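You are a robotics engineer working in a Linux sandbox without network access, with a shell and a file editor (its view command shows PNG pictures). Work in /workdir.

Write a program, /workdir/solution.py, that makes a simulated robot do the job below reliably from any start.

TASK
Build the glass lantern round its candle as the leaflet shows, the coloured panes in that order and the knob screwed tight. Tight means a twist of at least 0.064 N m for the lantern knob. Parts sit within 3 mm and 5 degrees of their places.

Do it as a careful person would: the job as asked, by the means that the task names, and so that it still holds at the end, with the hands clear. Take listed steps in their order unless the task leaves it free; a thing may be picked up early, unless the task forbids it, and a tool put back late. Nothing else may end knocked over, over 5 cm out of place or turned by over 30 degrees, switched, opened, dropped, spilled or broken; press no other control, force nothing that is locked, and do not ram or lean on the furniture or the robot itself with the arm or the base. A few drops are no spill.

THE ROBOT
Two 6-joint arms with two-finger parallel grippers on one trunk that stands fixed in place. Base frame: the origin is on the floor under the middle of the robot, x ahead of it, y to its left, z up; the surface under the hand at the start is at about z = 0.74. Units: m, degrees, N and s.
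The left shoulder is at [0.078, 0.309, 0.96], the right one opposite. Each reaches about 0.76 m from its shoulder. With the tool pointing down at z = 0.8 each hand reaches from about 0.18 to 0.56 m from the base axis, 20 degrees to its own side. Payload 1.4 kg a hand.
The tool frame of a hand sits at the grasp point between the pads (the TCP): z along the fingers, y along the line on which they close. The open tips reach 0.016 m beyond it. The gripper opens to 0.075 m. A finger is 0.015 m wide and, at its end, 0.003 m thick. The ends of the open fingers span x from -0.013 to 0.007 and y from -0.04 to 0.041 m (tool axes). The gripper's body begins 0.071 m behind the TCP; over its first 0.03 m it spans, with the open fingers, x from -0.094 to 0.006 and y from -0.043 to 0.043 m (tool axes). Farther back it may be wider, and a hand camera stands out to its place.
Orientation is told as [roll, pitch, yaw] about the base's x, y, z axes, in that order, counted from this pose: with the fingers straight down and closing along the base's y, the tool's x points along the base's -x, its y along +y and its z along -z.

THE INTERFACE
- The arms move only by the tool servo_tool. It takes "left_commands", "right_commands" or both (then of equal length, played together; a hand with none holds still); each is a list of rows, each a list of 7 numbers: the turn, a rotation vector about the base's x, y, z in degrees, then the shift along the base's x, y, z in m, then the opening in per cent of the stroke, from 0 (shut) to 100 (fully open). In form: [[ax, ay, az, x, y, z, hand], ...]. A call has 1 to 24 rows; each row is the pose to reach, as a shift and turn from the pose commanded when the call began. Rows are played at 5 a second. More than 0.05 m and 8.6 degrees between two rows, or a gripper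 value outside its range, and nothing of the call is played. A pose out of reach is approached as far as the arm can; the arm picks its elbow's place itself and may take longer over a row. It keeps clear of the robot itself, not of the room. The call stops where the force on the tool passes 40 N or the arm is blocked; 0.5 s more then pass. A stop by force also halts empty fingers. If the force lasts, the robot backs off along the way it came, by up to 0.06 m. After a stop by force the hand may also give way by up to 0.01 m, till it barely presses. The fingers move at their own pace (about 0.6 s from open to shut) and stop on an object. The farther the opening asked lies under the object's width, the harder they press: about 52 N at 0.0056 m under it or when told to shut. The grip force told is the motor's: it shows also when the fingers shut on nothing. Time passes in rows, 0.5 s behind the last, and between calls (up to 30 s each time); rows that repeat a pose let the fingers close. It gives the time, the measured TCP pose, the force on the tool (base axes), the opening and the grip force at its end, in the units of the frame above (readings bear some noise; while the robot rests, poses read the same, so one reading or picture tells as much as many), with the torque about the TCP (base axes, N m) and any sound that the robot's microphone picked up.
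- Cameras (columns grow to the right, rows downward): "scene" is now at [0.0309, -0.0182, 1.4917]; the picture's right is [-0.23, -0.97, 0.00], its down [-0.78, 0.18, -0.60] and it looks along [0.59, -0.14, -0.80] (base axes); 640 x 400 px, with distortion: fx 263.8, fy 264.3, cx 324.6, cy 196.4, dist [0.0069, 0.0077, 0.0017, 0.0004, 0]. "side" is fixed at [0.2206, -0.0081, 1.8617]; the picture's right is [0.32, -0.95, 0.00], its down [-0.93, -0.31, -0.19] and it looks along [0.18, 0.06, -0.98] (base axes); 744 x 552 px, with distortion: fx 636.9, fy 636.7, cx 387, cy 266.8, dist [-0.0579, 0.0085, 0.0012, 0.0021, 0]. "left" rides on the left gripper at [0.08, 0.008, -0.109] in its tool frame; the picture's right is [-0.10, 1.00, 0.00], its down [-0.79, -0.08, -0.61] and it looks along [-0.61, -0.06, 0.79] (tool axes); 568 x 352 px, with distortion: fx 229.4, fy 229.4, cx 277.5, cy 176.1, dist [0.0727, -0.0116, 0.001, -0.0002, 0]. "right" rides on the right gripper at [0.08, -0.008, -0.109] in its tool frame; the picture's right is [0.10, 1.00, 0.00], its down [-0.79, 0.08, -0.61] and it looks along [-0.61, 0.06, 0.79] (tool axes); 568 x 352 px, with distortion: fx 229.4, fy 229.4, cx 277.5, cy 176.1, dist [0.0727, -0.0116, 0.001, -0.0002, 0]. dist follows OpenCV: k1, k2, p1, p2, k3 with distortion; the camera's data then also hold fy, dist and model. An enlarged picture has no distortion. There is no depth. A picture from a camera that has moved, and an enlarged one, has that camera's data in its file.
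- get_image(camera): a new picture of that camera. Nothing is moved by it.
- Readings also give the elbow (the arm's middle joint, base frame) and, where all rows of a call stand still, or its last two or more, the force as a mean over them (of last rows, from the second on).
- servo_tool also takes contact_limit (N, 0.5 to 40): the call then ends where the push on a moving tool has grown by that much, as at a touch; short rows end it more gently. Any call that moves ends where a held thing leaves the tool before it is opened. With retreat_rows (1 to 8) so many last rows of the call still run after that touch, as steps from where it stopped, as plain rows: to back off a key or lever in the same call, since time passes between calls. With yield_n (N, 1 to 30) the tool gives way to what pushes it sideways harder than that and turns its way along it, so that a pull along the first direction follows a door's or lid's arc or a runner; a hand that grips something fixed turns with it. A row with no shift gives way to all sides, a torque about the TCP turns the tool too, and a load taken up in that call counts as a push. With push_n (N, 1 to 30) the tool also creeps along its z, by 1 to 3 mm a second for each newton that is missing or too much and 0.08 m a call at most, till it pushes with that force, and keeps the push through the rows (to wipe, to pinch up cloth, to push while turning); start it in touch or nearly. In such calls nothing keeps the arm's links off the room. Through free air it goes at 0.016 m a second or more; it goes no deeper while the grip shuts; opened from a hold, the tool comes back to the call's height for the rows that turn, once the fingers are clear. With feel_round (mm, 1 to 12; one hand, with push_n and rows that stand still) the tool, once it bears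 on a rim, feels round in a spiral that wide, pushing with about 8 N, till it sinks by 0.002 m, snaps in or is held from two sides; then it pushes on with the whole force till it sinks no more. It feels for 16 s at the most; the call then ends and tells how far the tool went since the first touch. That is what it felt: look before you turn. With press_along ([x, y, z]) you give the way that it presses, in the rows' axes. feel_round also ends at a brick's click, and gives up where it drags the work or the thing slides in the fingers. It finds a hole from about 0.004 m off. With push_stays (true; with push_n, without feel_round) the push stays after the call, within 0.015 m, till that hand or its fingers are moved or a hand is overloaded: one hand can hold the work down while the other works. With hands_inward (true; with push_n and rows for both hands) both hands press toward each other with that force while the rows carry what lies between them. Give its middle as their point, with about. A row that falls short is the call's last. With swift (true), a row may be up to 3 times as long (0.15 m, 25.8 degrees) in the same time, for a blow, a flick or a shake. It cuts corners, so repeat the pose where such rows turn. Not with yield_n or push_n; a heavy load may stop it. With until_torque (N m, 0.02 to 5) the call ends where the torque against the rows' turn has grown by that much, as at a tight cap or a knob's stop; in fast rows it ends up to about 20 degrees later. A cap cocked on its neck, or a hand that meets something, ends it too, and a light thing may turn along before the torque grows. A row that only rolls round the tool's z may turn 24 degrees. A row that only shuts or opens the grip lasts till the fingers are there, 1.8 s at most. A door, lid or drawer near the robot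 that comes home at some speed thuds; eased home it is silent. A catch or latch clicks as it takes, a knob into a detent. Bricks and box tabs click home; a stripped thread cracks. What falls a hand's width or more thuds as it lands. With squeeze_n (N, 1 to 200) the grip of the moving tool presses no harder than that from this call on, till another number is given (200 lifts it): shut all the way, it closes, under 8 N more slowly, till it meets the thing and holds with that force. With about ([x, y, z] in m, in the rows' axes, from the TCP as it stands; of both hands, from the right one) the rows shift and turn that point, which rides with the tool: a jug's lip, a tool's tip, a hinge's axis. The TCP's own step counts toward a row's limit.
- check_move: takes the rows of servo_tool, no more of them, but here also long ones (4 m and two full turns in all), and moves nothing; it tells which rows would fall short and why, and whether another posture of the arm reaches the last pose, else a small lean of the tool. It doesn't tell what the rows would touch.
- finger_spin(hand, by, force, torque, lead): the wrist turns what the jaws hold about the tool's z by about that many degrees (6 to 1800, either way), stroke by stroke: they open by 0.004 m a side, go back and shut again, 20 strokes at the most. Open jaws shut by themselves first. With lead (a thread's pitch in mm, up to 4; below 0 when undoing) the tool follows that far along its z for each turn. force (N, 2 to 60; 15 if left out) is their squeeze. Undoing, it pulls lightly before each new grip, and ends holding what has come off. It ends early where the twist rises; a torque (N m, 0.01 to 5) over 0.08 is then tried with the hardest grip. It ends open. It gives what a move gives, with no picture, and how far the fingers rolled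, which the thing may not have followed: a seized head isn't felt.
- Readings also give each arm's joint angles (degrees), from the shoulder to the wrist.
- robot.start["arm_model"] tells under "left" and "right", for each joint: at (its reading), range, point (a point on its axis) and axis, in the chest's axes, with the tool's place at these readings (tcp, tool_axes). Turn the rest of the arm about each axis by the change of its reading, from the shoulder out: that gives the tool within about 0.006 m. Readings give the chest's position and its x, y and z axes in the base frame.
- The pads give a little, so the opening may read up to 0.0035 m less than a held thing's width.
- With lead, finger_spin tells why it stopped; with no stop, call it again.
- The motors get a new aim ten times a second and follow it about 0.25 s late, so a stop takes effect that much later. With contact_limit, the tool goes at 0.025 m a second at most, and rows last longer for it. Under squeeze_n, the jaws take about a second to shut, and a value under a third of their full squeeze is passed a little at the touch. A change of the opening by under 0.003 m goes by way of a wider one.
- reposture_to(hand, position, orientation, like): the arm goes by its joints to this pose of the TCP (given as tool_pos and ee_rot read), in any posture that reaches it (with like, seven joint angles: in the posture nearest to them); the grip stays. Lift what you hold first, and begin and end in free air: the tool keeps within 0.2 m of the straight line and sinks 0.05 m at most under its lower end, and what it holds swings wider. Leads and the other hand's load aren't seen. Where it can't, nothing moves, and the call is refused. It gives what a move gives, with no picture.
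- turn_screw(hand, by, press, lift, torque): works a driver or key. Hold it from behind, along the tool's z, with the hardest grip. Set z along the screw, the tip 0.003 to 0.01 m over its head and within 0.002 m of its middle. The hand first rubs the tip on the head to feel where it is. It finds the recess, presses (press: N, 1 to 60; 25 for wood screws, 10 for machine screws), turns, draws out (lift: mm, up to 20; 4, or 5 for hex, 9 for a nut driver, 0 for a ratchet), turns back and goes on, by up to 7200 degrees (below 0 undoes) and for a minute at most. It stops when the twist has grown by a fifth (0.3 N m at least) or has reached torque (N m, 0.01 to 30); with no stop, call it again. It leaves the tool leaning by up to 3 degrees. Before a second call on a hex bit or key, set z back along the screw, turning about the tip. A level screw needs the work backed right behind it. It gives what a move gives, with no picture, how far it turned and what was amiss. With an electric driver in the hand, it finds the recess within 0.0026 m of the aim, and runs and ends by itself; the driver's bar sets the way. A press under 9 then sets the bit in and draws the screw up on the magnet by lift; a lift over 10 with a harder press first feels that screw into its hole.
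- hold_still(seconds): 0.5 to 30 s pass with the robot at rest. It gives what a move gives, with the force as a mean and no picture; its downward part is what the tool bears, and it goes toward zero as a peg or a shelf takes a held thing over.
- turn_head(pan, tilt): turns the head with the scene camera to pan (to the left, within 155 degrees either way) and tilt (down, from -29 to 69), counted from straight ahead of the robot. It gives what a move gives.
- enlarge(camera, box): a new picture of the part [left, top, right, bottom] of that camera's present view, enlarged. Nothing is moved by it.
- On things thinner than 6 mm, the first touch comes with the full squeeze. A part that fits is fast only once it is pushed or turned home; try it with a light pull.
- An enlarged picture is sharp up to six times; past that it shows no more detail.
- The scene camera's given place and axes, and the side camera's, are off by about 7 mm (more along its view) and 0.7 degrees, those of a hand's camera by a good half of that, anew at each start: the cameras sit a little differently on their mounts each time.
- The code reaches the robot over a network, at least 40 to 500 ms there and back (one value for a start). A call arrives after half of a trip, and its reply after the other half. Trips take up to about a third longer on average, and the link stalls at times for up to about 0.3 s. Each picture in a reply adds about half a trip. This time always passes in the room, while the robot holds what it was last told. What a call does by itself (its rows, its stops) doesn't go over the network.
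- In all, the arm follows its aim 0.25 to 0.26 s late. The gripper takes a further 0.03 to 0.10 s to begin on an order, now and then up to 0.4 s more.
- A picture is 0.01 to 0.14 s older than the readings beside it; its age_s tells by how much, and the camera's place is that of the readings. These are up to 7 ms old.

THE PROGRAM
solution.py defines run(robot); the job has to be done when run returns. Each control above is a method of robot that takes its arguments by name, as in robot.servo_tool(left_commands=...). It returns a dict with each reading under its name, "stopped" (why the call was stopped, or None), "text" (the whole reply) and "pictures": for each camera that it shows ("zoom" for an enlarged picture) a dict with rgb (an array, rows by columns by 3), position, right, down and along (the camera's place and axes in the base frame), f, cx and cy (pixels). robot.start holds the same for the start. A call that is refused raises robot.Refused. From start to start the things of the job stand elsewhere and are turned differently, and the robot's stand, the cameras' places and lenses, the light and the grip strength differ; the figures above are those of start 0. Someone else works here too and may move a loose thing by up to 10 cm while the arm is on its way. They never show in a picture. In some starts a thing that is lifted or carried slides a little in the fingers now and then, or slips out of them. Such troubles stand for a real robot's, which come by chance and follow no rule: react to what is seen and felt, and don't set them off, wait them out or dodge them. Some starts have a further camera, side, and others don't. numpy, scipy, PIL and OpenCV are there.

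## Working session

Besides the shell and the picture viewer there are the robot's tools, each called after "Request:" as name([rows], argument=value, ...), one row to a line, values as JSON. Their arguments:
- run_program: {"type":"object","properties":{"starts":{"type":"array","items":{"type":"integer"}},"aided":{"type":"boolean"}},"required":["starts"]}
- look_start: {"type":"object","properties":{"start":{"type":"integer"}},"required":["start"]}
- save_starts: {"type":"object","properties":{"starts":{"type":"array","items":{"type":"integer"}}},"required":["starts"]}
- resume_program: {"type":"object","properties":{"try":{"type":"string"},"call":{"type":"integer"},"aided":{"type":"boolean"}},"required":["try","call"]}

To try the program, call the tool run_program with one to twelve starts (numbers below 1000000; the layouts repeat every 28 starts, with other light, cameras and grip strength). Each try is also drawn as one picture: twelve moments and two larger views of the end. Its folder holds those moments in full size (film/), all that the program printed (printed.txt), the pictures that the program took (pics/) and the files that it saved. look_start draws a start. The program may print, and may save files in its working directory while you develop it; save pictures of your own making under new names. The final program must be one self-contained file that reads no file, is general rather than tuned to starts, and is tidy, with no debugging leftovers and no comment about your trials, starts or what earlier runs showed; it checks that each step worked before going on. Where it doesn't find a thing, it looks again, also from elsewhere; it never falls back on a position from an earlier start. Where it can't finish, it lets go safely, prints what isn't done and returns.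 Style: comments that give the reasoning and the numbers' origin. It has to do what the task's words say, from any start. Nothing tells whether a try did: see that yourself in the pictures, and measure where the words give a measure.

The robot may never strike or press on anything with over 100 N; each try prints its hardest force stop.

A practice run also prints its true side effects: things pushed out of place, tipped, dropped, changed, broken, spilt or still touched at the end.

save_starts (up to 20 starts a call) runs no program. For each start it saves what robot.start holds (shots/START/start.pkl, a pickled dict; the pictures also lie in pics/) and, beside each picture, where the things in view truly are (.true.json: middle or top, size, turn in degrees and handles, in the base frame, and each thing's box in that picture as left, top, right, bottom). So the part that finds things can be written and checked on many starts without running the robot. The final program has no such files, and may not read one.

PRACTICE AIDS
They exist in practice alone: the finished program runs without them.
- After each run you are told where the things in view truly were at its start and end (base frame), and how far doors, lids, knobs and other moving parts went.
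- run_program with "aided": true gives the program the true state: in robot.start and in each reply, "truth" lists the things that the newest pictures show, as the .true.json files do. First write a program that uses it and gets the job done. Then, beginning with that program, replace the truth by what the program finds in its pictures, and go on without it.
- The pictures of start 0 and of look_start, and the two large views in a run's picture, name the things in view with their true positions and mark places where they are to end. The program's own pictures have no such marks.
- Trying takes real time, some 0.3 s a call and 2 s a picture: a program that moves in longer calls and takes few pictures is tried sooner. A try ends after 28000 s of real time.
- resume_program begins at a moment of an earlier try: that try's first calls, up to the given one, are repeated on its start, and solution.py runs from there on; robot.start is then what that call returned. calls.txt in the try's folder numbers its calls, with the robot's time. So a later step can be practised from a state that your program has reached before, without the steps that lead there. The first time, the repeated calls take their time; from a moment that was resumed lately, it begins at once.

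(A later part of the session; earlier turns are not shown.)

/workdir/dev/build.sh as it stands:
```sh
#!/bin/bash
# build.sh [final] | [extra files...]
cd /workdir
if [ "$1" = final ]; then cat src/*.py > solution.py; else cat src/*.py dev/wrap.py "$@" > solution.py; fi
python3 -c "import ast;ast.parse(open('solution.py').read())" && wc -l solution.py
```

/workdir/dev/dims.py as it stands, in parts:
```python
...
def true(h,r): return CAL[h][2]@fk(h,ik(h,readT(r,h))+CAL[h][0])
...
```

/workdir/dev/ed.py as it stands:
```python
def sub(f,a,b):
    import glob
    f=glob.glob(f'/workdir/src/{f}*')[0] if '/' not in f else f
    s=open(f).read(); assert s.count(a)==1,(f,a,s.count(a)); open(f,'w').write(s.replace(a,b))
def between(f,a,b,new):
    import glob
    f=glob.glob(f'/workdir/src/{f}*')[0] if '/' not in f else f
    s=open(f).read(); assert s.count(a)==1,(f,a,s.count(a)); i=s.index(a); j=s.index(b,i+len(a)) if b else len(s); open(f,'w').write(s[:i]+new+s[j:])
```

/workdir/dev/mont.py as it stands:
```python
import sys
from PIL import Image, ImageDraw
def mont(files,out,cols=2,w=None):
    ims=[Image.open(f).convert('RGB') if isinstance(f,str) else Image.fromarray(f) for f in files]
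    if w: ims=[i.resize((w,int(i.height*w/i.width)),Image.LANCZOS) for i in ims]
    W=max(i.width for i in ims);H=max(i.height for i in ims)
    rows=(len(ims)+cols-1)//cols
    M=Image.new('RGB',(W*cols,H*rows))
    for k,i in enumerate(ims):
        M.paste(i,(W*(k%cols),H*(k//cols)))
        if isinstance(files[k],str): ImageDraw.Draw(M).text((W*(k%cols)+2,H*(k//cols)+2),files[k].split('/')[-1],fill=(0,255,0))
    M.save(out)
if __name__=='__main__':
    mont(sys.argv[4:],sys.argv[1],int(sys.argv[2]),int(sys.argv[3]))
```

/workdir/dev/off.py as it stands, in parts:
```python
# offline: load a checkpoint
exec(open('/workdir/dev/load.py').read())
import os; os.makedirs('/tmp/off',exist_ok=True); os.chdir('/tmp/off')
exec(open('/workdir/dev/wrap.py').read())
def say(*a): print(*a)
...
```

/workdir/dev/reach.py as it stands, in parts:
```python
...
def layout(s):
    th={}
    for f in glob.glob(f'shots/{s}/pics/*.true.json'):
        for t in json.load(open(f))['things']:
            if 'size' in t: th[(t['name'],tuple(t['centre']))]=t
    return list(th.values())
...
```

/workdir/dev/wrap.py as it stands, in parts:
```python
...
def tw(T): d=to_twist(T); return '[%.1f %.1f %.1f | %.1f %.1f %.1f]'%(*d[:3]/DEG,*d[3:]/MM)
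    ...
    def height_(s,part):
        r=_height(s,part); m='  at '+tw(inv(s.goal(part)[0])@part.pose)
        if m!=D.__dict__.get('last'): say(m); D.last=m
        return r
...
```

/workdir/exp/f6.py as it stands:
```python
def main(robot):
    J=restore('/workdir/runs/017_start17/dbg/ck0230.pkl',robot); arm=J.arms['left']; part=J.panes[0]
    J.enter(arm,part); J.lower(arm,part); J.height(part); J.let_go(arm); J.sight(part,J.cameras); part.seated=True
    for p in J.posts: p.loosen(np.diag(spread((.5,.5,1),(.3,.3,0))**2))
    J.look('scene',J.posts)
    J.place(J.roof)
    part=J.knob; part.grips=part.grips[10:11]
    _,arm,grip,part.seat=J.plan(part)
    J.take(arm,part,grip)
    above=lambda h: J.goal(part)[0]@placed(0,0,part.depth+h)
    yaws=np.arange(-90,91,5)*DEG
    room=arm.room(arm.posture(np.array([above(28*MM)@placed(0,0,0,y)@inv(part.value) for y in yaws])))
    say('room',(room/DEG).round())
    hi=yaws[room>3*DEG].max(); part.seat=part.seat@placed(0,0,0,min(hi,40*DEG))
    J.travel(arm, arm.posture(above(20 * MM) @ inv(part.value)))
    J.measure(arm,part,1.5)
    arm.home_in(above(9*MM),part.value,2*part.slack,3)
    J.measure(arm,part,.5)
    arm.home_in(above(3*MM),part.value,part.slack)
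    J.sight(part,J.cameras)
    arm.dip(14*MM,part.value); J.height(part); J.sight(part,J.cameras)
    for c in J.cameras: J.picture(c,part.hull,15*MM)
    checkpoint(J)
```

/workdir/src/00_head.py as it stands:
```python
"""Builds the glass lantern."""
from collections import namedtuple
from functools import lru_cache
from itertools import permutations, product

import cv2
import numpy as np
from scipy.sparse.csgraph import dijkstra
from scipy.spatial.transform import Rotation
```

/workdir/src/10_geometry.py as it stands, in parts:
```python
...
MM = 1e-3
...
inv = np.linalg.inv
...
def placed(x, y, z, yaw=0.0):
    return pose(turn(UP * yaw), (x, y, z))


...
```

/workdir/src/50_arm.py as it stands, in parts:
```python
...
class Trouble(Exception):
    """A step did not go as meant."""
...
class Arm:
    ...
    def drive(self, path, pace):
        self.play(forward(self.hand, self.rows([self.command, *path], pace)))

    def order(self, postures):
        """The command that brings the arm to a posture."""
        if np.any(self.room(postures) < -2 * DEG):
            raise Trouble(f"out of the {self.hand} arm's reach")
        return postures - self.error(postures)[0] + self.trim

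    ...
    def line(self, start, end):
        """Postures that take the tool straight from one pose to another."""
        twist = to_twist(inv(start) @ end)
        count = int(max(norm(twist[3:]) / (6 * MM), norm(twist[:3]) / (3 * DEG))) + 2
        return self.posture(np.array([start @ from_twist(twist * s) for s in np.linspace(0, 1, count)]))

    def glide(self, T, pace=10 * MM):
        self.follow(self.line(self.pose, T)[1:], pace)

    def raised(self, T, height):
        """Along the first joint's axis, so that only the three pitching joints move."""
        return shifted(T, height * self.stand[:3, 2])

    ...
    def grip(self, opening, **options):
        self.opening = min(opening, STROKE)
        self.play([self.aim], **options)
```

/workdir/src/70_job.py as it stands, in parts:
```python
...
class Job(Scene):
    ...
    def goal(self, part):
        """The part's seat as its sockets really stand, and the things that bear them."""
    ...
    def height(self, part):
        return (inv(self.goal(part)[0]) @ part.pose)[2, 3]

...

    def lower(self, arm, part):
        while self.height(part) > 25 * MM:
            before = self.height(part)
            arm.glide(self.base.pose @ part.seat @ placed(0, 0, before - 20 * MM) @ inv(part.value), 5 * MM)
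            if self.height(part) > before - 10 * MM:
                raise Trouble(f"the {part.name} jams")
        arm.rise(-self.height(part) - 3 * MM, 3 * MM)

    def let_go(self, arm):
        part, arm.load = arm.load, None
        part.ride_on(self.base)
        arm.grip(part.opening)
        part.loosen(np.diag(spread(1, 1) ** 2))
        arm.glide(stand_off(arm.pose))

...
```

Request:
resume_program(try="017_start17", call=230, aided=true)

```text
start 17: the program ran to its end; ended at 620 s after 38 calls; force stops 0; side effects: lantern pane blue is still touched; picture: runs/020_start17/film.png
truly, at the start (base frame, m): lantern base middle [0.463, -0.021, 0.753], turned -92.0 degrees; grooved post middle [0.309, 0.279, 0.824], turned -86.0 degrees; grooved post middle [0.313, 0.225, 0.824], turned -86.0 degrees; grooved post middle [0.317, 0.171, 0.824], turned -86.0 degrees; grooved post middle [0.321, 0.117, 0.824], turned -86.0 degrees; red glass pane middle [0.479, 0.191, 0.809], turned 5.0 degrees; yellow glass pane middle [0.473, 0.271, 0.809], turned 5.0 degrees; green glass pane middle [0.483, 0.149, 0.809], turned 5.0 degrees; blue glass pane middle [0.476, 0.229, 0.809], turned 5.0 degrees; brass candle cup middle [0.321, -0.064, 0.756], turned 105.0 degrees; cream pillar candle middle [0.479, -0.165, 0.778], turned -4.0 degrees; lantern roof middle [0.472, -0.275, 0.776], turned 86.0 degrees; lantern knob middle [0.276, -0.279, 0.754], turned 141.0 degrees; post holder middle [0.315, 0.198, 0.752], turned -86.0 degrees; pane holder middle [0.478, 0.21, 0.754], turned -85.0 degrees; leaflet middle [0.667, -0.016, 0.873], turned -91.0 degrees
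truly, at the end (base frame, m): lantern base middle [0.463, -0.021, 0.753], turned -92.0 degrees; grooved post middle [0.41, 0.036, 0.826], turned 178.0 degrees; grooved post middle [0.406, -0.074, 0.826], turned 178.0 degrees; grooved post middle [0.519, 0.032, 0.826], turned 178.0 degrees; grooved post middle [0.516, -0.078, 0.826], turned 178.0 degrees; red glass pane middle [0.478, 0.191, 0.809], turned 5.0 degrees; yellow glass pane middle [0.472, 0.27, 0.809], turned 5.0 degrees; green glass pane middle [0.482, 0.15, 0.809], turned 5.0 degrees; blue glass pane middle [0.518, -0.022, 0.862], turned -91.0 degrees; brass candle cup middle [0.464, -0.021, 0.766], turned 163.0 degrees; cream pillar candle middle [0.464, -0.02, 0.793], turned 13.0 degrees; lantern roof middle [0.472, -0.275, 0.776], turned 86.0 degrees; lantern knob middle [0.276, -0.279, 0.754], turned 141.0 degrees; leaflet middle [0.667, -0.016, 0.873], turned -91.0 degrees; pane holder middle [0.477, 0.21, 0.754], turned -85.0 degrees; post holder middle [0.315, 0.196, 0.752], turned -86.0 degrees
CRASH .sight(part,J.cameras); part.seated=True
                       ~~~~~~~^^^^^^^^^^
  File "solution.py", line 1507, in g
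    try: return f(s,*a,**k)
                ~^^^^^^^^^^
  File "solution.py", line 1384, in lower
    raise Trouble(f"the {part.name} jams")
<run_path>.Trouble: the blue pane jams
```

```bash
cd /workdir; grep -v " look " runs/020_start17/log.txt | cut -c1-150
```

```text
0 t0 start
230 t0 CHECKPOINT enter left blue pane
231 t498   move l [ 515  -22 1017] err [ 3.1  4.9 -7.1] dq [ 0.37  0.53 -0.01  0.38  1.11  0.75] w2.4 F [-1.7, 0.5, -1.6]
233 t498   off [1.0 -0.7 2.2 | 7.7 -1.4 137.5] sd [0.33 0.16 0.36 0.21 0.81 0.77]
235 t506   move r [ 501 -129  966] err [ 0.6 -4.6  2.7] dq [-0.43 -0.53 -0.04  0.49 -0.49 -0.1 ] w38.0 F [0.4, 0.1, -0.1]
237 t506   off [0.9 -0.6 2.7 | 7.4 -0.7 138.4] sd [0.2  0.11 0.25 0.15 0.3  0.16]
238 t513   land 123456 [-0.41  1.53 -1.29  1.01 -0.35 -0.32] [1.0 -0.2 -0.7 | -3.9 3.5 -7.3]
240 t520   land 1234.. [-0.05  0.18  0.96 -0.17  0.14  0.2 ] [1.2 -0.3 -0.1 | 1.5 3.6 -7.1]
241 t525   land .234.. [ 0.    0.39  0.09 -0.02 -0.02  0.02] [0.6 -0.0 -0.1 | 0.1 0.8 -3.9]
244 t525   off [0.8 0.1 -0.0 | -0.1 0.5 129.0] sd [0.16 0.1  0.21 0.16 0.24 0.17]
245 t532   land .234.. [ 0.    0.23  0.11  0.34  0.11 -0.18] [0.7 -0.0 -0.1 | 1.1 1.7 -3.4]
246 t538   land .234.. [ 0.    0.17  0.16 -0.18  0.02  0.01] [0.3 0.1 -0.0 | 0.4 -0.1 -2.2]
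247 t543   land .234.6 [ 0.   -0.35  0.86 -0.51  0.29  0.07] [0.2 0.0 0.3 | 1.3 0.1 -1.5]
248 t549   land .2345. [ 0.03  0.35 -0.68  0.64  0.17  0.3 ] [0.8 0.0 0.4 | 1.1 0.9 -0.4]
249 t555   land 1234.6 [-0.11  0.21 -0.12 -0.02  0.33 -0.19] [-0.1 -0.2 -0.0 | 0.0 -1.1 -1.7]
250 t560   land .234.6 [ 0.07 -0.4   0.78 -0.65  0.01  0.17] [-0.2 0.0 0.3 | 0.6 -0.3 0.1]
251 t563   at [-1.6 0.8 0.2 | -1.5 -3.6 125.1]
253 t571   land .234.. [ 0.07  0.26 -0.51  0.59  0.    0.  ] [0.4 -0.0 0.3 | 1.2 1.1 -0.3]
254 t577   land .2345. [ 0.    0.35 -0.53  0.38 -0.08  0.01] [0.4 0.2 0.2 | -0.2 0.3 -0.6]
257 t577   off [0.6 0.5 0.1 | -1.0 0.0 132.6] sd [0.15 0.14 0.31 0.2  0.33 0.17]
258 t585   land .234.6 [ 0.01  0.09 -0.05  0.07  0.4  -0.25] [0.1 -0.0 -0.2 | 1.3 -1.3 -1.3]
259 t590   land 1234.6 [ 0.02 -0.   -0.17  0.36  0.04  0.1 ] [0.4 0.0 0.1 | 0.7 1.1 0.4]
260 t596   land .234.. [ 0.   -0.22  0.4  -0.39  0.04 -0.  ] [-0.1 0.2 0.1 | 0.1 -0.6 0.3]
261 t601   land .2345. [ 0.   -0.09  0.5  -0.49 -0.01  0.19] [0.2 0.2 0.1 | -0.2 0.1 -1.3]
262 t604   at [0.3 0.2 0.2 | 0.9 0.7 116.3]
262 t604 > lower left blue pane
263 t607   move l [511 -27 976] err [ 0.3  1.8 -0.1] dq [ 0.21 -0.52  1.08 -0.93 -0.04  0.51] w2.4 F [-1.7, 0.6, -2.0]
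263 t607   at [0.1 0.2 0.2 | 1.5 0.6 96.3]
264 t609   move l [511 -26 959] err [0.1 2.  3.4] dq [ 0.24 -0.64  0.53 -0.33 -0.1   0.47] w2.4 F [0.8, -0.4, -0.9]
264 t609   at [0.0 0.2 0.2 | 1.6 0.7 79.7]
265 t612   move l [511 -26 945] err [0.7 1.9 5.7] dq [ 0.26 -0.85  0.48 -0.4  -0.1   0.45] w2.4 F [0.3, -0.8, -0.7]
265 t612   at [-0.3 0.4 0.2 | 1.3 -0.5 65.4]
266 t614   move l [511 -26 934] err [-0.1  2.4  9.1] dq [ 0.28 -1.24  0.38  0.1  -0.09  0.43] w2.4 F [0.6, -0.3, -1.0]
266 t614   at [-0.3 0.4 0.2 | 1.8 0.2 54.6]
267 t617   move l [511 -26 923] err [0.  2.7 9.2] dq [ 0.29 -1.7   1.33 -0.95 -0.02  0.62] w2.4 F [1.2, -0.3, -1.9]
267 t617   at [-0.7 0.5 0.3 | 1.7 -0.6 43.8]
268 t620   move l [510 -25 915] err [-0.3  3.2 11.6] dq [ 0.31 -2.09  1.46 -0.83  0.13  0.9 ] w2.4 F [-0.8, 0.5, -0.9]
268 t620   at [-0.6 0.5 0.6 | 2.3 -0.1 35.4]
268 t620 TROUBLE in lower left blue pane : the blue pane jams
268 t620 Traceback (most recent call last):
  File "solution.py", line 1517, in run
    try: main(Proxy(robot))
         ~~~~^^^^^^^^^^^^^^
  File "solution.py", line 1537, in main
    J.enter(arm,part); J.lower(arm,part); J.height(part); J.let_go(arm); J.sight(part,J.cameras); part.seated=True
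                       ~~~~~~~^^^^^^^^^^
  File "solution.py", line 1507, in g
    try: return f(s,*a,**k)
                ~^^^^^^^^^^
  File "solution.py", line 1384, in lower
    raise Trouble(f"the {part.name} jams")
<run_path>.Trouble: the blue pane jams

268 t620 END cpu 4
```

```bash
cd /workdir && python3 - <<'EOF'
import sys; sys.path.insert(0,'/workdir/dev')
from ed import *
sub('50','    def raised(self','''    def pursue(self, T, pace=5 * MM):
        """Like glide, but it keeps the strain that is on the joints, so each call that falls short pushes harder."""
        self.drive(self.command + self.order(self.line(self.pose, T)[1:]) - self.order(self.joints), pace)

    def raised(self''')
between('70','    def lower(self','    def let_go','''    def lower(self, arm, part):
        stalls = 0
        while (before := self.height(part)) > 1 * MM and stalls < 2:
            step = min(20 * MM, before + 4 * MM)
            arm.pursue(self.base.pose @ part.seat @ placed(0, 0, before - step) @ inv(part.value))
            stalls += before - self.height(part) < step / 3
        if before > 3 * MM:
            raise Trouble(f"the {part.name} jams")

''')
sub('70','        arm.grip(part.opening)\n        part.loosen','        arm.glide(arm.pose)\n        arm.grip(part.opening)\n        part.loosen')
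sub('/workdir/dev/wrap.py',"m='  at '+tw(inv(s.goal(part)[0])@part.pose)","m='  at '+tw(inv(s.goal(part)[0])@part.pose)+(' F%s'%part.parent.reply[part.parent.hand+'_ft_force'] if isinstance(part.parent,Arm) else '')")
EOF
dev/build.sh exp/f6.py
```

```text
1563 solution.py
```

Request:
resume_program(try="017_start17", call=230, aided=true)

```text
start 17: the program ran to its end; ended at 807 s after 112 calls; force stops 0; side effects: lantern knob is still touched; picture: runs/021_start17/film.png
truly, at the start (base frame, m): lantern base middle [0.463, -0.021, 0.753], turned -92.0 degrees; grooved post middle [0.309, 0.279, 0.824], turned -86.0 degrees; grooved post middle [0.313, 0.225, 0.824], turned -86.0 degrees; grooved post middle [0.317, 0.171, 0.824], turned -86.0 degrees; grooved post middle [0.321, 0.117, 0.824], turned -86.0 degrees; red glass pane middle [0.479, 0.191, 0.809], turned 5.0 degrees; yellow glass pane middle [0.473, 0.271, 0.809], turned 5.0 degrees; green glass pane middle [0.483, 0.149, 0.809], turned 5.0 degrees; blue glass pane middle [0.476, 0.229, 0.809], turned 5.0 degrees; brass candle cup middle [0.321, -0.064, 0.756], turned 105.0 degrees; cream pillar candle middle [0.479, -0.165, 0.778], turned -4.0 degrees; lantern roof middle [0.472, -0.275, 0.776], turned 86.0 degrees; lantern knob middle [0.276, -0.279, 0.754], turned 141.0 degrees; post holder middle [0.315, 0.198, 0.752], turned -86.0 degrees; pane holder middle [0.478, 0.21, 0.754], turned -85.0 degrees; leaflet middle [0.667, -0.016, 0.873], turned -91.0 degrees
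truly, at the end (base frame, m): lantern base middle [0.463, -0.021, 0.753], turned -92.0 degrees; grooved post middle [0.413, 0.038, 0.827], turned 178.0 degrees; grooved post middle [0.408, -0.073, 0.826], turned 178.0 degrees; grooved post middle [0.523, 0.032, 0.826], turned 178.0 degrees; grooved post middle [0.52, -0.078, 0.827], turned 178.0 degrees; red glass pane middle [0.478, 0.191, 0.809], turned 5.0 degrees; yellow glass pane middle [0.472, 0.27, 0.809], turned 5.0 degrees; green glass pane middle [0.482, 0.15, 0.809], turned 5.0 degrees; blue glass pane middle [0.522, -0.023, 0.827], turned -91.0 degrees; brass candle cup middle [0.464, -0.021, 0.766], turned 163.0 degrees; cream pillar candle middle [0.464, -0.02, 0.793], turned 13.0 degrees; lantern roof middle [0.467, -0.017, 0.933], turned 177.0 degrees; lantern knob middle [0.464, -0.016, 0.981], turned 138.0 degrees; leaflet middle [0.667, -0.016, 0.873], turned -91.0 degrees; pane holder middle [0.477, 0.21, 0.754], turned -85.0 degrees; post holder middle [0.315, 0.196, 0.752], turned -86.0 degrees
```

```bash
cd /workdir; grep -v " look \| land " runs/021_start17/log.txt | cut -c1-170
```

```text
0 t0 start
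230 t0 CHECKPOINT enter left blue pane
231 t498   move l [ 514  -22 1018] err [ 2.9  4.6 -5.9] dq [0.27 0.32 0.05 0.34 1.34 0.56] w2.4 F [-1.0, 0.3, -1.2]
233 t498   off [0.6 -0.7 2.2 | 7.4 -1.9 138.8] sd [0.33 0.16 0.36 0.21 0.81 0.78]
235 t506   move r [ 502 -128  968] err [ 1.5 -3.8  4.9] dq [-0.32 -0.67 -0.18  0.29 -0.63 -0.33] w38.0 F [0.6, 0.1, 0.0]
237 t506   off [0.5 -0.7 2.6 | 7.2 -1.1 139.4] sd [0.2  0.11 0.25 0.14 0.31 0.17]
245 t527   off [0.5 -0.3 0.3 | 1.0 0.9 128.7] sd [0.16 0.1  0.21 0.16 0.24 0.18]
252 t566   at [0.1 0.0 0.1 | 0.7 0.9 115.6] F[0.7, -1.1, -0.6]
252 t566 > lower left blue pane
253 t568   at [-0.3 -0.0 -0.1 | 1.1 -0.3 98.5] F[0.7, -0.4, -0.8]
254 t571   at [-0.3 -0.0 -0.1 | 1.2 -0.7 78.6] F[1.2, -0.2, -1.1]
255 t574   at [-0.4 0.1 -0.0 | 0.7 -1.4 62.3] F[0.8, -0.6, 0.0]
256 t577   at [-0.6 0.2 -0.1 | 0.3 -0.7 48.6] F[0.3, 0.3, -0.5]
257 t580   at [-0.3 0.1 -0.2 | -0.2 -0.7 31.5] F[-0.6, 1.5, 0.4]
258 t582   at [-0.2 0.0 -0.2 | -0.1 -0.2 11.2] F[0.4, 0.5, -0.1]
259 t585   at [-0.1 -0.0 -0.2 | 0.1 0.1 -0.5] F[0.4, 1.5, 1.4]
259 t585 > let_go left
260 t587   move l [511 -28 880] err [-0.1  0.   1.4] dq [ 0.   -0.13 -0.09  0.21  0.   -0.  ] w2.4 F [1.7, 0.2, -1.3]
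262 t591   move l [514 -13 932] err [ 0.7 -1.5 -0.5] dq [-0.21 -0.16  0.46 -1.    0.42  0.51] w21.2 F [-0.4, -0.9, -0.2]
265 t591   off [0.1 0.0 -0.1 | 0.2 0.2 -0.4] sd [0.63 0.8  0.7  1.25 1.1  1.04]
266 t591 CHECKPOINT place roof
266 t591   plan 0.86 right tilt 55 pad [ 0.  0. 55.] q [   7.   25.   56. -134.   -9.   -6.] [ 22.  28.  -1. -56.  49.  52.]
266 t591 > take right roof
268 t602   move l [ 202  534 1070] err [2.2 0.6 4.6] dq [-0.02 -1.08  0.34 -1.16 -0.53  0.04] w21.2 F [0.2, 0.3, -0.1]
269 t606   move r [ 441 -269  842] err [-1.9  4.5 -5.7] dq [ 0.39  0.91 -0.01 -0.03  0.86  0.47] w51.2 F [0.4, 1.0, 0.0]
271 t610   move r [ 456 -274  797] err [-2.2  1.3  1.1] dq [ 0.24 -0.76  0.09  1.17 -0.03  0.05] w51.2 F [-0.5, 1.3, 1.5]
277 t628   move r [ 446 -276  812] err [-11.5  -1.3 -17.6] dq [ 0.    1.83  0.83  0.5   0.02 -0.02] w32.6 F [0.0, 0.2, -3.3]
278 t628 CHECKPOINT enter right roof
279 t640   move r [456 -33 963] err [  0.3  -5.7 -12.9] dq [-0.27  0.31  1.69 -0.97 -1.38 -0.29] w32.6 F [-1.3, -0.5, -1.8]
281 t640   off [0.8 1.6 -1.0 | -8.0 0.8 16.3] sd [0.15 0.1  0.43 0.4  0.53 0.3 ]
286 t654   off [-0.1 0.3 0.1 | -0.2 0.2 18.8] sd [0.14 0.09 0.42 0.41 0.47 0.3 ]
288 t664   at [0.3 0.3 -0.1 | 0.8 -0.6 2.1] F[1.1, 0.3, -1.3]
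288 t664 > lower right roof
289 t666   at [-0.2 -0.6 0.3 | 3.9 -1.8 1.6] F[1.1, -0.3, 2.3]
290 t668   at [-0.5 -1.4 0.6 | 5.3 0.6 0.7] F[0.6, -0.1, 1.8]
290 t668 > let_go right
291 t670   move r [455 -23 947] err [-0.   0.3  0.8] dq [ 0.   -0.06 -0.01 -0.05  0.12 -0.03] w32.6 F [0.0, -1.2, -1.5]
293 t675   move r [454 -31 991] err [-0.3  7.9 -6.5] dq [ 0.61  1.01  0.54 -1.85  1.15 -0.07] w50.9 F [0.7, 0.2, -0.9]
295 t675   off [-0.1 -0.1 0.3 | 1.4 0.2 0.8] sd [0.15 0.11 0.43 0.41 0.47 0.31]
295 t675   plan 0.52 right tilt 40 pad [ 0.  0. 16.] q [-17.  14.  65. -79.  39.  88.] [ 36.  20.  -0. -58.  -5.  -7.]
295 t675 > take right knob
296 t681   move r [ 271 -293  817] err [8.3 4.3 2.9] dq [ 0.37  0.84 -0.86 -0.51  2.1   0.84] w46.0 F [0.5, -0.3, -0.3]
298 t685   move r [ 274 -285  762] err [6.1 0.1 3.7] dq [-0.1  -0.65 -0.31 -0.17  0.84  0.41] w46.0 F [-0.5, -0.3, 0.6]
304 t702   move r [ 261 -282  788] err [-3.6  2.2 -4.3] dq [ 0.27  0.91  0.63 -1.02  0.04 -0.42] w26.8 F [-0.1, 0.9, -1.0]
305 t702 room [-57. -57. -57. -57. -57.  -6.   5.  13.  20.  25.  30.  35.  38.  42.  44.  46.  48.  49.  50.  50.  50.  49.  48.  47.  45.  42.  39.  35.  31.  26.  20. 
306 t709   move r [453 -27 996] err [-0.4 -1.1 -5.6] dq [-0.27  0.06  1.12 -0.74  0.64  0.56] w26.8 F [-1.4, -0.2, -1.4]
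308 t709   off [-0.0 0.2 0.5 | 0.8 -1.8 23.5] sd [0.29 0.3  1.44 0.22 0.27 0.14]
312 t721   off [-0.4 -0.3 2.1 | -0.3 -2.5 16.9] sd [0.27 0.27 1.45 0.54 0.34 0.37]
314 t731   move l [ 270  -38 1081] err [3.1 2.  4.2] dq [ 0.53 -0.36 -0.17 -0.09  0.07  0.3 ] w21.2 F [-0.5, -0.9, 0.5]
316 t731   off [-0.4 -0.3 2.1 | -0.1 -2.6 16.7] sd [0.26 0.26 1.45 0.5  0.33 0.35]
317 t735   move l [ 298   13 1087] err [-3.  -0.7  2.3] dq [-0.35 -1.27  1.11 -1.12 -0.3   0.34] w21.2 F [-0.4, 0.7, 0.5]
319 t735   off [-0.3 -0.2 2.1 | -0.2 -2.6 16.6] sd [0.25 0.25 1.45 0.48 0.32 0.34]
320 t740   move l [ 246  -49 1081] err [4.4 2.3 1. ] dq [ 0.6   0.19 -0.45  0.47  0.32 -0.17] w21.2 F [0.1, -0.7, -0.3]
322 t740   off [-0.3 -0.2 2.1 | -0.1 -2.6 16.6] sd [0.25 0.25 1.44 0.47 0.32 0.34]
335 t798   off [0.9 -0.8 1.9 | 0.5 2.5 14.0] sd [0.22 0.22 1.45 0.51 0.34 0.36]
336 t803   at [4.2 -0.6 2.1 | -1.5 5.8 11.1] F[-1.5, 0.5, 3.6]
339 t803   off [4.0 -0.7 2.2 | -1.5 5.5 11.1] sd [0.21 0.21 1.45 0.51 0.34 0.36]
342 t803 CHECKPOINT 
342 t803 END cpu 17
```

```bash
cd /workdir && awk '$1>=306' runs/021_start17/log.txt | cut -c1-200; python3 dev/mont.py /tmp/m.png 3 500 runs/021_start17/dbg/03{07,08,15,37,38,39,40,41,42}.jpg
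```

```text
306 t709   move r [453 -27 996] err [-0.4 -1.1 -5.6] dq [-0.27  0.06  1.12 -0.74  0.64  0.56] w26.8 F [-1.4, -0.2, -1.4]
306 t709   look left
307 t709   look right base:None roof:0.99/362[0.1 0.1 0.0 | 0.2 0.5 -0.7] knob:0.87/94[0.1 0.0 0.0 | -0.1 0.0 -0.0]
308 t709   look scene base:0.98/90[-0.0 -0.0 0.0 | -0.0 0.0 -0.0] roof:0.92/407[-0.0 0.0 -0.0 | -0.0 0.1 0.1] knob:None
308 t709   off [-0.0 0.2 0.5 | 0.8 -1.8 23.5] sd [0.29 0.3  1.44 0.22 0.27 0.14]
309 t716   land .23456 [ 0.2   1.65 -0.78  0.67 -0.61 -0.39] [-1.7 0.0 1.7 | 0.1 0.5 -10.1]
310 t721   land .234.. [ 0.    0.14 -0.28  0.7   0.04  0.32] [-0.5 -0.3 2.0 | -0.3 -1.7 -0.6]
310 t721   look left
311 t721   look right base:None roof:0.13/378[0.0 0.0 0.0 | 0.1 0.1 -0.1] knob:0.84/95[0.2 0.0 -0.0 | 0.0 0.0 0.0]
312 t721   look scene base:0.98/92[-0.0 0.0 0.0 | 0.0 0.0 -0.0] roof:0.26/395[0.0 -0.0 0.0 | -0.0 0.0 0.0] knob:None
312 t721   off [-0.4 -0.3 2.1 | -0.3 -2.5 16.9] sd [0.27 0.27 1.45 0.54 0.34 0.37]
314 t731   move l [ 270  -38 1081] err [3.1 2.  4.2] dq [ 0.53 -0.36 -0.17 -0.09  0.07  0.3 ] w21.2 F [-0.5, -0.9, 0.5]
315 t731   look left base:None roof:0.41/403[-0.3 -0.3 0.0 | -0.1 -1.3 4.3] knob:0.93/42[0.1 0.2 -0.2 | 0.3 -1.7 -2.2]
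316 t731   look scene base:1.00/16[-0.0 0.0 0.0 | 0.0 -0.0 -0.0] roof:0.25/208[0.0 -0.0 -0.0 | -0.0 -0.0 0.0] knob:None
316 t731   off [-0.4 -0.3 2.1 | -0.1 -2.6 16.7] sd [0.26 0.26 1.45 0.5  0.33 0.35]
317 t735   move l [ 298   13 1087] err [-3.  -0.7  2.3] dq [-0.35 -1.27  1.11 -1.12 -0.3   0.34] w21.2 F [-0.4, 0.7, 0.5]
318 t735   look left base:None roof:0.31/251[-0.1 -0.1 0.1 | 0.3 -0.6 0.7] knob:0.96/28[0.1 0.1 -0.0 | -0.1 -0.1 -0.6]
319 t735   look scene base:1.00/42[-0.0 0.0 0.0 | 0.0 -0.0 -0.0] roof:None knob:None
319 t735   off [-0.3 -0.2 2.1 | -0.2 -2.6 16.6] sd [0.25 0.25 1.45 0.48 0.32 0.34]
320 t740   move l [ 246  -49 1081] err [4.4 2.3 1. ] dq [ 0.6   0.19 -0.45  0.47  0.32 -0.17] w21.2 F [0.1, -0.7, -0.3]
321 t740   look left base:None roof:0.22/404[0.2 0.1 -0.3 | -2.8 2.1 -1.2] knob:0.87/31[0.1 0.0 -0.0 | 0.0 -0.1 -0.1]
322 t740   look scene base:None roof:0.31/224[0.0 0.0 0.0 | -0.0 -0.0 -0.0] knob:None
322 t740   off [-0.3 -0.2 2.1 | -0.1 -2.6 16.6] sd [0.25 0.25 1.44 0.47 0.32 0.34]
323 t747   land .234.6 [ 0.07 -0.4   0.13 -0.17  0.05  0.1 ] [0.5 -0.1 1.9 | -0.7 0.2 2.8]
324 t752   land .234.6 [ 0.02 -0.16 -0.28 -0.22  0.18  0.18] [0.7 -0.6 2.9 | -0.3 2.0 3.5]
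325 t758   land .23456 [ 0.   -0.26 -0.24 -0.07 -0.17  0.4 ] [0.7 -0.4 1.2 | 0.9 1.3 3.6]
326 t764   land .234.6 [ 0.01 -0.26 -0.48  0.38  0.27  0.03] [0.4 0.4 0.5 | -0.9 0.3 4.6]
327 t770   land .234.6 [ 0.   -0.52  0.12 -0.39  0.47 -0.18] [0.8 0.2 1.6 | -1.5 0.9 4.5]
328 t775   land .2345. [ 0.   -0.64  0.19 -0.21  0.4   0.07] [0.7 0.1 1.6 | -1.3 -0.0 4.7]
329 t781   land .234.6 [ 0.04  0.05 -0.46  0.12 -0.21 -0.1 ] [0.1 -0.8 2.9 | 0.3 1.2 2.0]
330 t787   land .234.6 [ 0.   -0.14 -0.14 -0.38 -0.28  0.52] [0.6 -1.3 2.9 | 1.5 2.3 2.4]
331 t792   land .234.6 [ 0.   -0.49  0.15 -0.3   0.69 -0.42] [0.5 0.4 1.5 | -2.5 0.3 4.1]
332 t798   land .2345. [ 0.    0.04 -0.3  -0.36  0.02  0.81] [0.9 -0.7 1.7 | 0.9 3.0 2.1]
333 t798   look left base:None roof:0.20/410[0.2 0.2 -0.0 | -0.4 0.9 -1.1] knob:0.93/27[0.1 -0.0 0.1 | -0.5 0.7 0.7]
334 t798   look right base:None roof:0.20/386[0.0 0.0 -0.0 | -0.0 0.1 0.1] knob:0.86/91[0.0 -0.0 -0.0 | 0.0 -0.0 0.0]
335 t798   look scene base:None roof:0.42/234[-0.0 0.0 -0.0 | 0.0 0.0 0.0] knob:None
335 t798   off [0.9 -0.8 1.9 | 0.5 2.5 14.0] sd [0.22 0.22 1.45 0.51 0.34 0.36]
336 t803   at [4.2 -0.6 2.1 | -1.5 5.8 11.1] F[-1.5, 0.5, 3.6]
337 t803   look left base:None roof:0.21/416[-0.2 -0.4 -0.1 | 0.5 0.3 0.5] knob:0.86/28[0.1 -0.1 0.0 | 0.1 0.4 0.6]
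338 t803   look right base:None roof:0.24/394[-0.1 -0.0 -0.0 | -0.1 -0.5 0.3] knob:0.65/91[-0.1 -0.0 -0.0 | -0.0 -0.0 -0.0]
339 t803   look scene base:None roof:0.35/214[-0.0 -0.0 0.0 | 0.0 0.0 0.0] knob:None
339 t803   off [4.0 -0.7 2.2 | -1.5 5.5 11.1] sd [0.21 0.21 1.45 0.51 0.34 0.36]
342 t803 CHECKPOINT 
342 t803 END cpu 17
```

View /tmp/m.png

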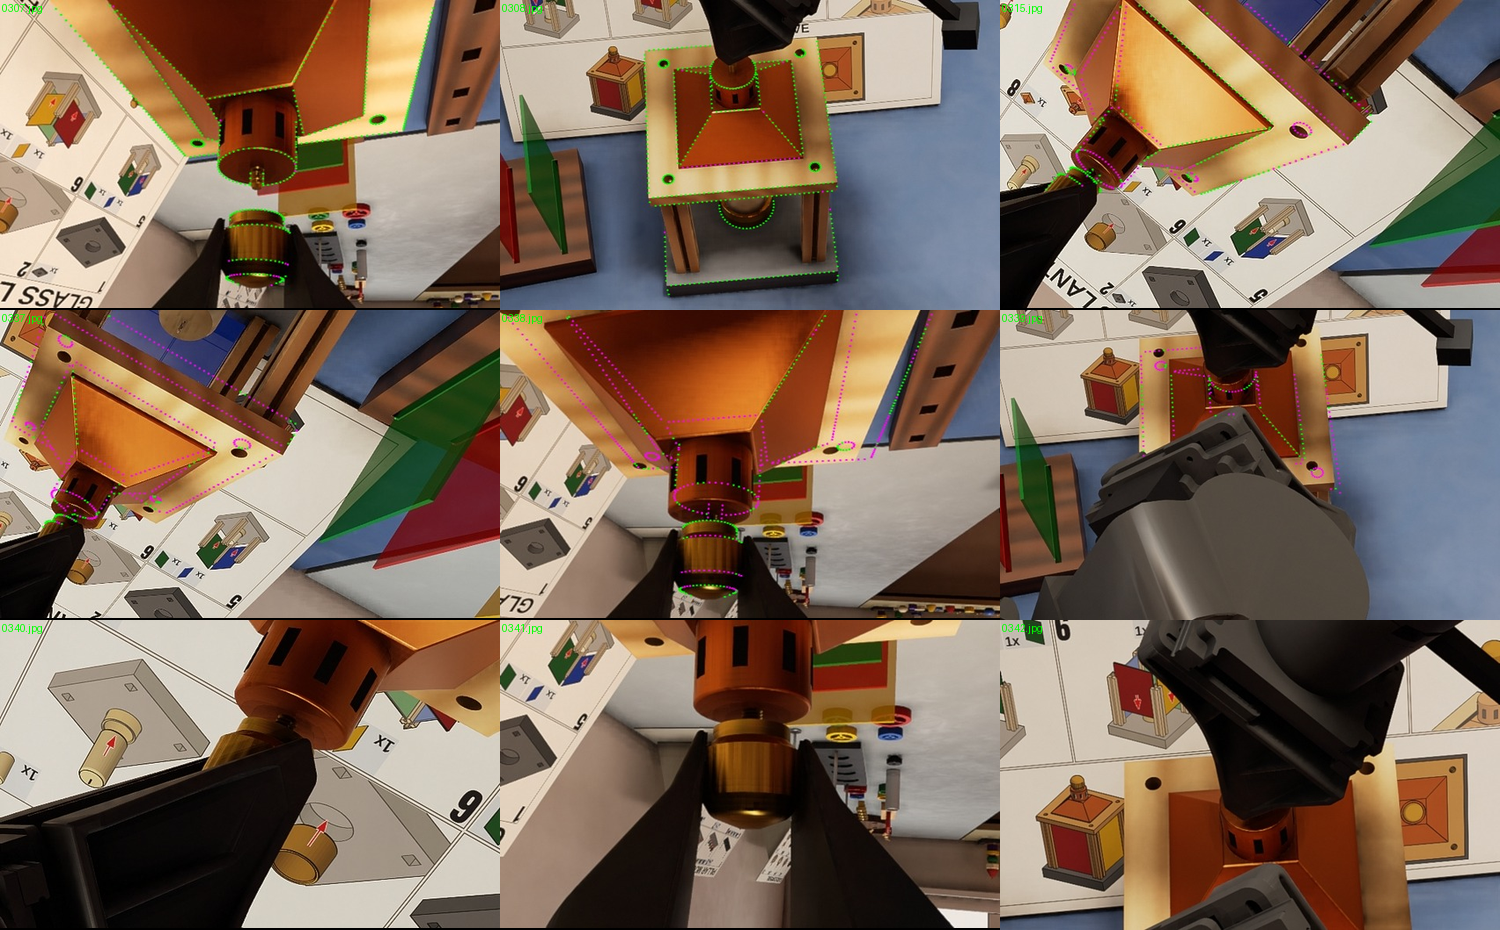

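```bash
cd /workdir
cat dev/load.py; cat dev/reach3.py | head -40; python3 - <<'EOF'
import json,glob
for s in range(28):
    fs=glob.glob(f'/workdir/shots/{s}/pics/*scene*.true.json')
    t=json.load(open(fs[0])); t=t if isinstance(t,list) else t.get('things',t)
    if s==0: print(t[0])
    o=[]
    for n in ('lantern base','pane holder','post holder','lantern roof','lantern knob','leaflet'):
        for x in t:
            if x['name']==n: p=x.get('middle'); o.append('%s %4d %4d %4d'%(n.split()[-1][:4] if 'holder' not in n else n[:4],p[0]*1000,p[1]*1000,x['turn_deg'] if 'turn_deg' in x else x.get('turn',0))); break
    print(s,' | '.join(o))
EOF
```

```text
import glob as _g, sys, pickle, json, time
sys.path.insert(0,'/workdir/dev')
for _f in sorted(_g.glob('/workdir/src/*.py')): exec(compile(open(_f).read(),_f,'exec'))
from mont import mont
import glob
np.set_printoptions(precision=2,suppress=True,linewidth=200)
def draw(view,fits,k=1):
    im=cv2.resize(view.rgb,None,fx=k,fy=k,interpolation=cv2.INTER_CUBIC)
    for f in fits:
        if f is None: continue
        for p,g in zip(f.pixels,f.good): cv2.circle(im,tuple(np.rint(((p+.5)*k-.5)*16).astype(int)),12,(0,255,0) if g else (255,0,255),-1,cv2.LINE_AA,4)
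    return im
exec(open('dev/reach.py').read().split("if __name__")[0]);exec(open('src/20_shapes.py').read())
bs=base_shape();pts=bs.hull[bs.hull[:,2]<.001]+[0,0,.008]
def plane(p):
    c,s=np.cos(p[...,2:]),np.sin(p[...,2:]);return np.stack([p[...,:1]+c*pts[:,0]-s*pts[:,1],p[...,1:2]+s*pts[:,0]+c*pts[:,1],c*pts[:,0]*0+.748],-1)
rng=np.random.default_rng(0)
for s in range(28):
    th=layout(s);g=lambda n:[t for t in th if n in t['name']]
    B=g('lantern base')[0];p0=np.array([*B['centre'][:2],B['yaw']*DEG])
    m=lambda L,d=0:placed(*np.mean([t['centre'][:2] for t in L],0),.74,(L[0]['yaw']+d)*DEG)
    obs=[(block_shape(210,52,24),m(g('grooved'))),(block_shape(170,120,28),m(g('glass pane'),90)),(block_shape(140,140,12),tp(g('lantern roof')[0])),(knob_shape(),tp(g('lantern knob')[0])),(cup_shape(),tp(g('brass candle')[0])),(candle_shape(),tp(g('cream')[0]))]
    edge=min(T[0,3] for _,T in obs)-.04
    xy=p0[:2]+np.mgrid[-.2:.1:.01,-.12:.15:.01].reshape(2,-1).T;r=xy-[.06,.3];dL=norm(r,axis=1);az=np.arctan2(r[:,1],r[:,0])
    dy=(az-p0[2])%(np.pi/2)-np.pi/4;P=np.c_[xy,p0[2]+dy]
    path=p0+(P-p0)[:,None]*np.linspace(0,1,10)[:,None];X=plane(path)
    Dd=[sh.distance(apply(inv(T),X)).min(-1) for sh,T in obs];ok=[(d>=np.minimum(.012,d[:,:1]-.001)).all(1) for d in Dd];on=X[:,-1,:,0].min(1)>edge
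    out=[]
    for n in (6,4,3):
        k=np.all(ok[:n],0)&on
        if not k.any(): out.append('none');continue
        i=np.where(k,dL,9).argmin();out.append('dL %.2f move %.2f turn %3d'%(dL[i],norm(xy[i]-p0[:2]),dy[i]/DEG))
    print(s,'dL %.2f'%norm(p0[:2]-[.06,.3]),'gap',[int(d[0,0]/MM) for d in Dd],out)
{'name': 'lantern base', 'centre': [0.542, -0.06, 0.753], 'size': [0.15, 0.15, 0.026], 'yaw': -97.0, 'tilt': 0, 'foot_top_z': [0.74, 0.766], 'box': [278, 186, 325, 230]}Traceback (most recent call last):
  File "<stdin>", line 9, in <module>
TypeError: 'NoneType' object is not subscriptable
```

```bash
cd /workdir && sed -n 1,25p dev/reach.py | cut -c1-260; python3 - <<'EOF'
exec(open('dev/reach.py').read().split("if __name__")[0])
for s in range(28):
    t=layout(s); o=[]
    for n in ('lantern base','pane holder','post holder','lantern roof','lantern knob','leaflet'):
        for x in t:
            if x['name']==n: p=x['centre']; o.append('%s %3d %4d %4d'%(n.split()[-1][:4] if 'holder' not in n else n[:4],p[0]*1000,p[1]*1000,x['yaw'])); break
    print(s,'|'.join(o))
EOF
```

```text
exec(open('src/00_head.py').read());exec(open('src/10_geometry.py').read())
import json,glob
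def layout(s):
    th={}
    for f in glob.glob(f'shots/{s}/pics/*.true.json'):
        for t in json.load(open(f))['things']:
            if 'size' in t: th[(t['name'],tuple(t['centre']))]=t
    return list(th.values())
def tp(t): return placed(*t['centre'][:2],t['foot_top_z'][0],t['yaw']*DEG)
def grasp(x,z,az,tilt): return placed(x*MM,0,z*MM,az*DEG)@pose(turn([0,-tilt*DEG,0])@TOOL_DOWN)
def room(h,Ts): return joint_room(inverse(h,np.array(Ts))).min()/DEG
def up(T,*z): return [shifted(T,UP*k*MM) for k in z]
def panes(B,h,tilts=range(0,51,5)):
    out=[]
    for k in range(4):
        P=B@placed(0,0,0,k*np.pi/2)@placed(0,.055,.026)
        out.append(max((min(room(h,up(P@grasp(0,110,az,t),0,140)),25)-t*.01,t) for az in (0,180) for t in tilts))
    return out
def posts(B,h):
    out=[]
    for k in range(4):
        P=B@placed(0,0,0,k*np.pi/2)@placed(.055,.055,.011)
        out.append(max((min(room(h,up(P@grasp(0,110,az,t),0,40)),25)-t*.01,t) for az in (0,90,180,270) for t in range(0,51,5)))
    return out
def rnd(B,h,z):
0 base 542  -60  -97|post 364  144  -99|roof 505 -306  -71|knob 449 -185   88
1 base 423  -25   12|pane 534  225 -101|post 383  222  -92|roof 508 -274   23|knob 371 -153 -124
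2 base 544   37   -9|post 350  271  -86|roof 584 -167  100|knob 451 -145  -30
3 base 400  -35  -80|post 324  199  -80|roof 534 -220   92|knob 401 -178 -121
4 base 484  106  -96|pane 487  296  -95|post 330  295  -92|roof 513 -113   19|knob 319 -155 -167
5 base 419  -72 -166|post 322  181 -105|roof 537 -308  -11|knob 340 -281    9
6 base 445   40  117|pane 510  263  -93|post 330  268 -123|roof 506 -188  -49|knob 278 -191   31
7 base 523   53  -84|pane 562  261  -79|post 354  242  -88|roof 510 -187  179|knob 375 -185  139|leaf 739  -75  -89
8 base 586 -139  107|post 378  115  -74|roof 590 -328   86|knob 411 -354  132
9 base 539  -95  155|post 325   94  -79|roof 524 -361 -102|knob 326 -213   81
10 base 546   54   63|post 383  171  -94|roof 532 -160   67|knob 343  -79  144
11 base 509 -104  -36|post 328  119  -81|roof 500 -328  -66|knob 344 -193  -34
12 base 538  148  -81|pane 473  360  -87|post 299  259  -93|roof 560  -48  -89|knob 578 -164 -174
13 base 503  103  -77|pane 573  306  -81|post 365  219  -94|roof 478  -85   -2|knob 359   -7  -46
14 base 561  -29 -168|post 398  184  -89|roof 449 -232  118|knob 295 -167   15
15 base 470  117 -120|pane 479  337  -88|post 313  329  -87|roof 489 -103  105|knob 309  -60   54
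16 base 533   48 -103|post 380  196  -98|roof 598 -163   29|knob 453 -206   33
17 base 463  -21  -92|pane 478  210  -85|post 315  198  -86|roof 472 -275   86|knob 276 -279  141|leaf 667  -16  -91
18 base 562  150   87|post 373  315 -107|roof 624  -86 -139|knob 418 -151  173
19 base 421 -118   12|roof 465 -341  108|knob 340 -356 -129
20 base 534  110  -93|pane 608  312  -93|post 373  271 -105|roof 554 -108 -105|knob 371   92  106
21 base 533    4  -84|post 355  170  -84|roof 596 -222  178|knob 480 -151  -63
22 base 506  141  -98|pane 554  360  -86|post 306  330  -90|roof 515 -105  -74|knob 348  -88  -28
23 base 528   55   -7|post 395  132  -85|roof 541 -257   41|knob 371  -84   49
24 base 574   49    8|pane 544  295  -98|post 357  253  -98|roof 485 -154  170|knob 341 -176 -129
25 base 527  123  -22|pane 508  342 -109|post 312  331 -100|roof 561  -91  -50|knob 352   -4   -4
26 base 428   98   90|pane 552  323  -93|post 404  300  -75|roof 575 -105   11|knob 553   28  138
27 base 481   63    0|pane 471  257 -100|post 331  184  -85|roof 454 -124 -164|knob 316 -109 -142
```

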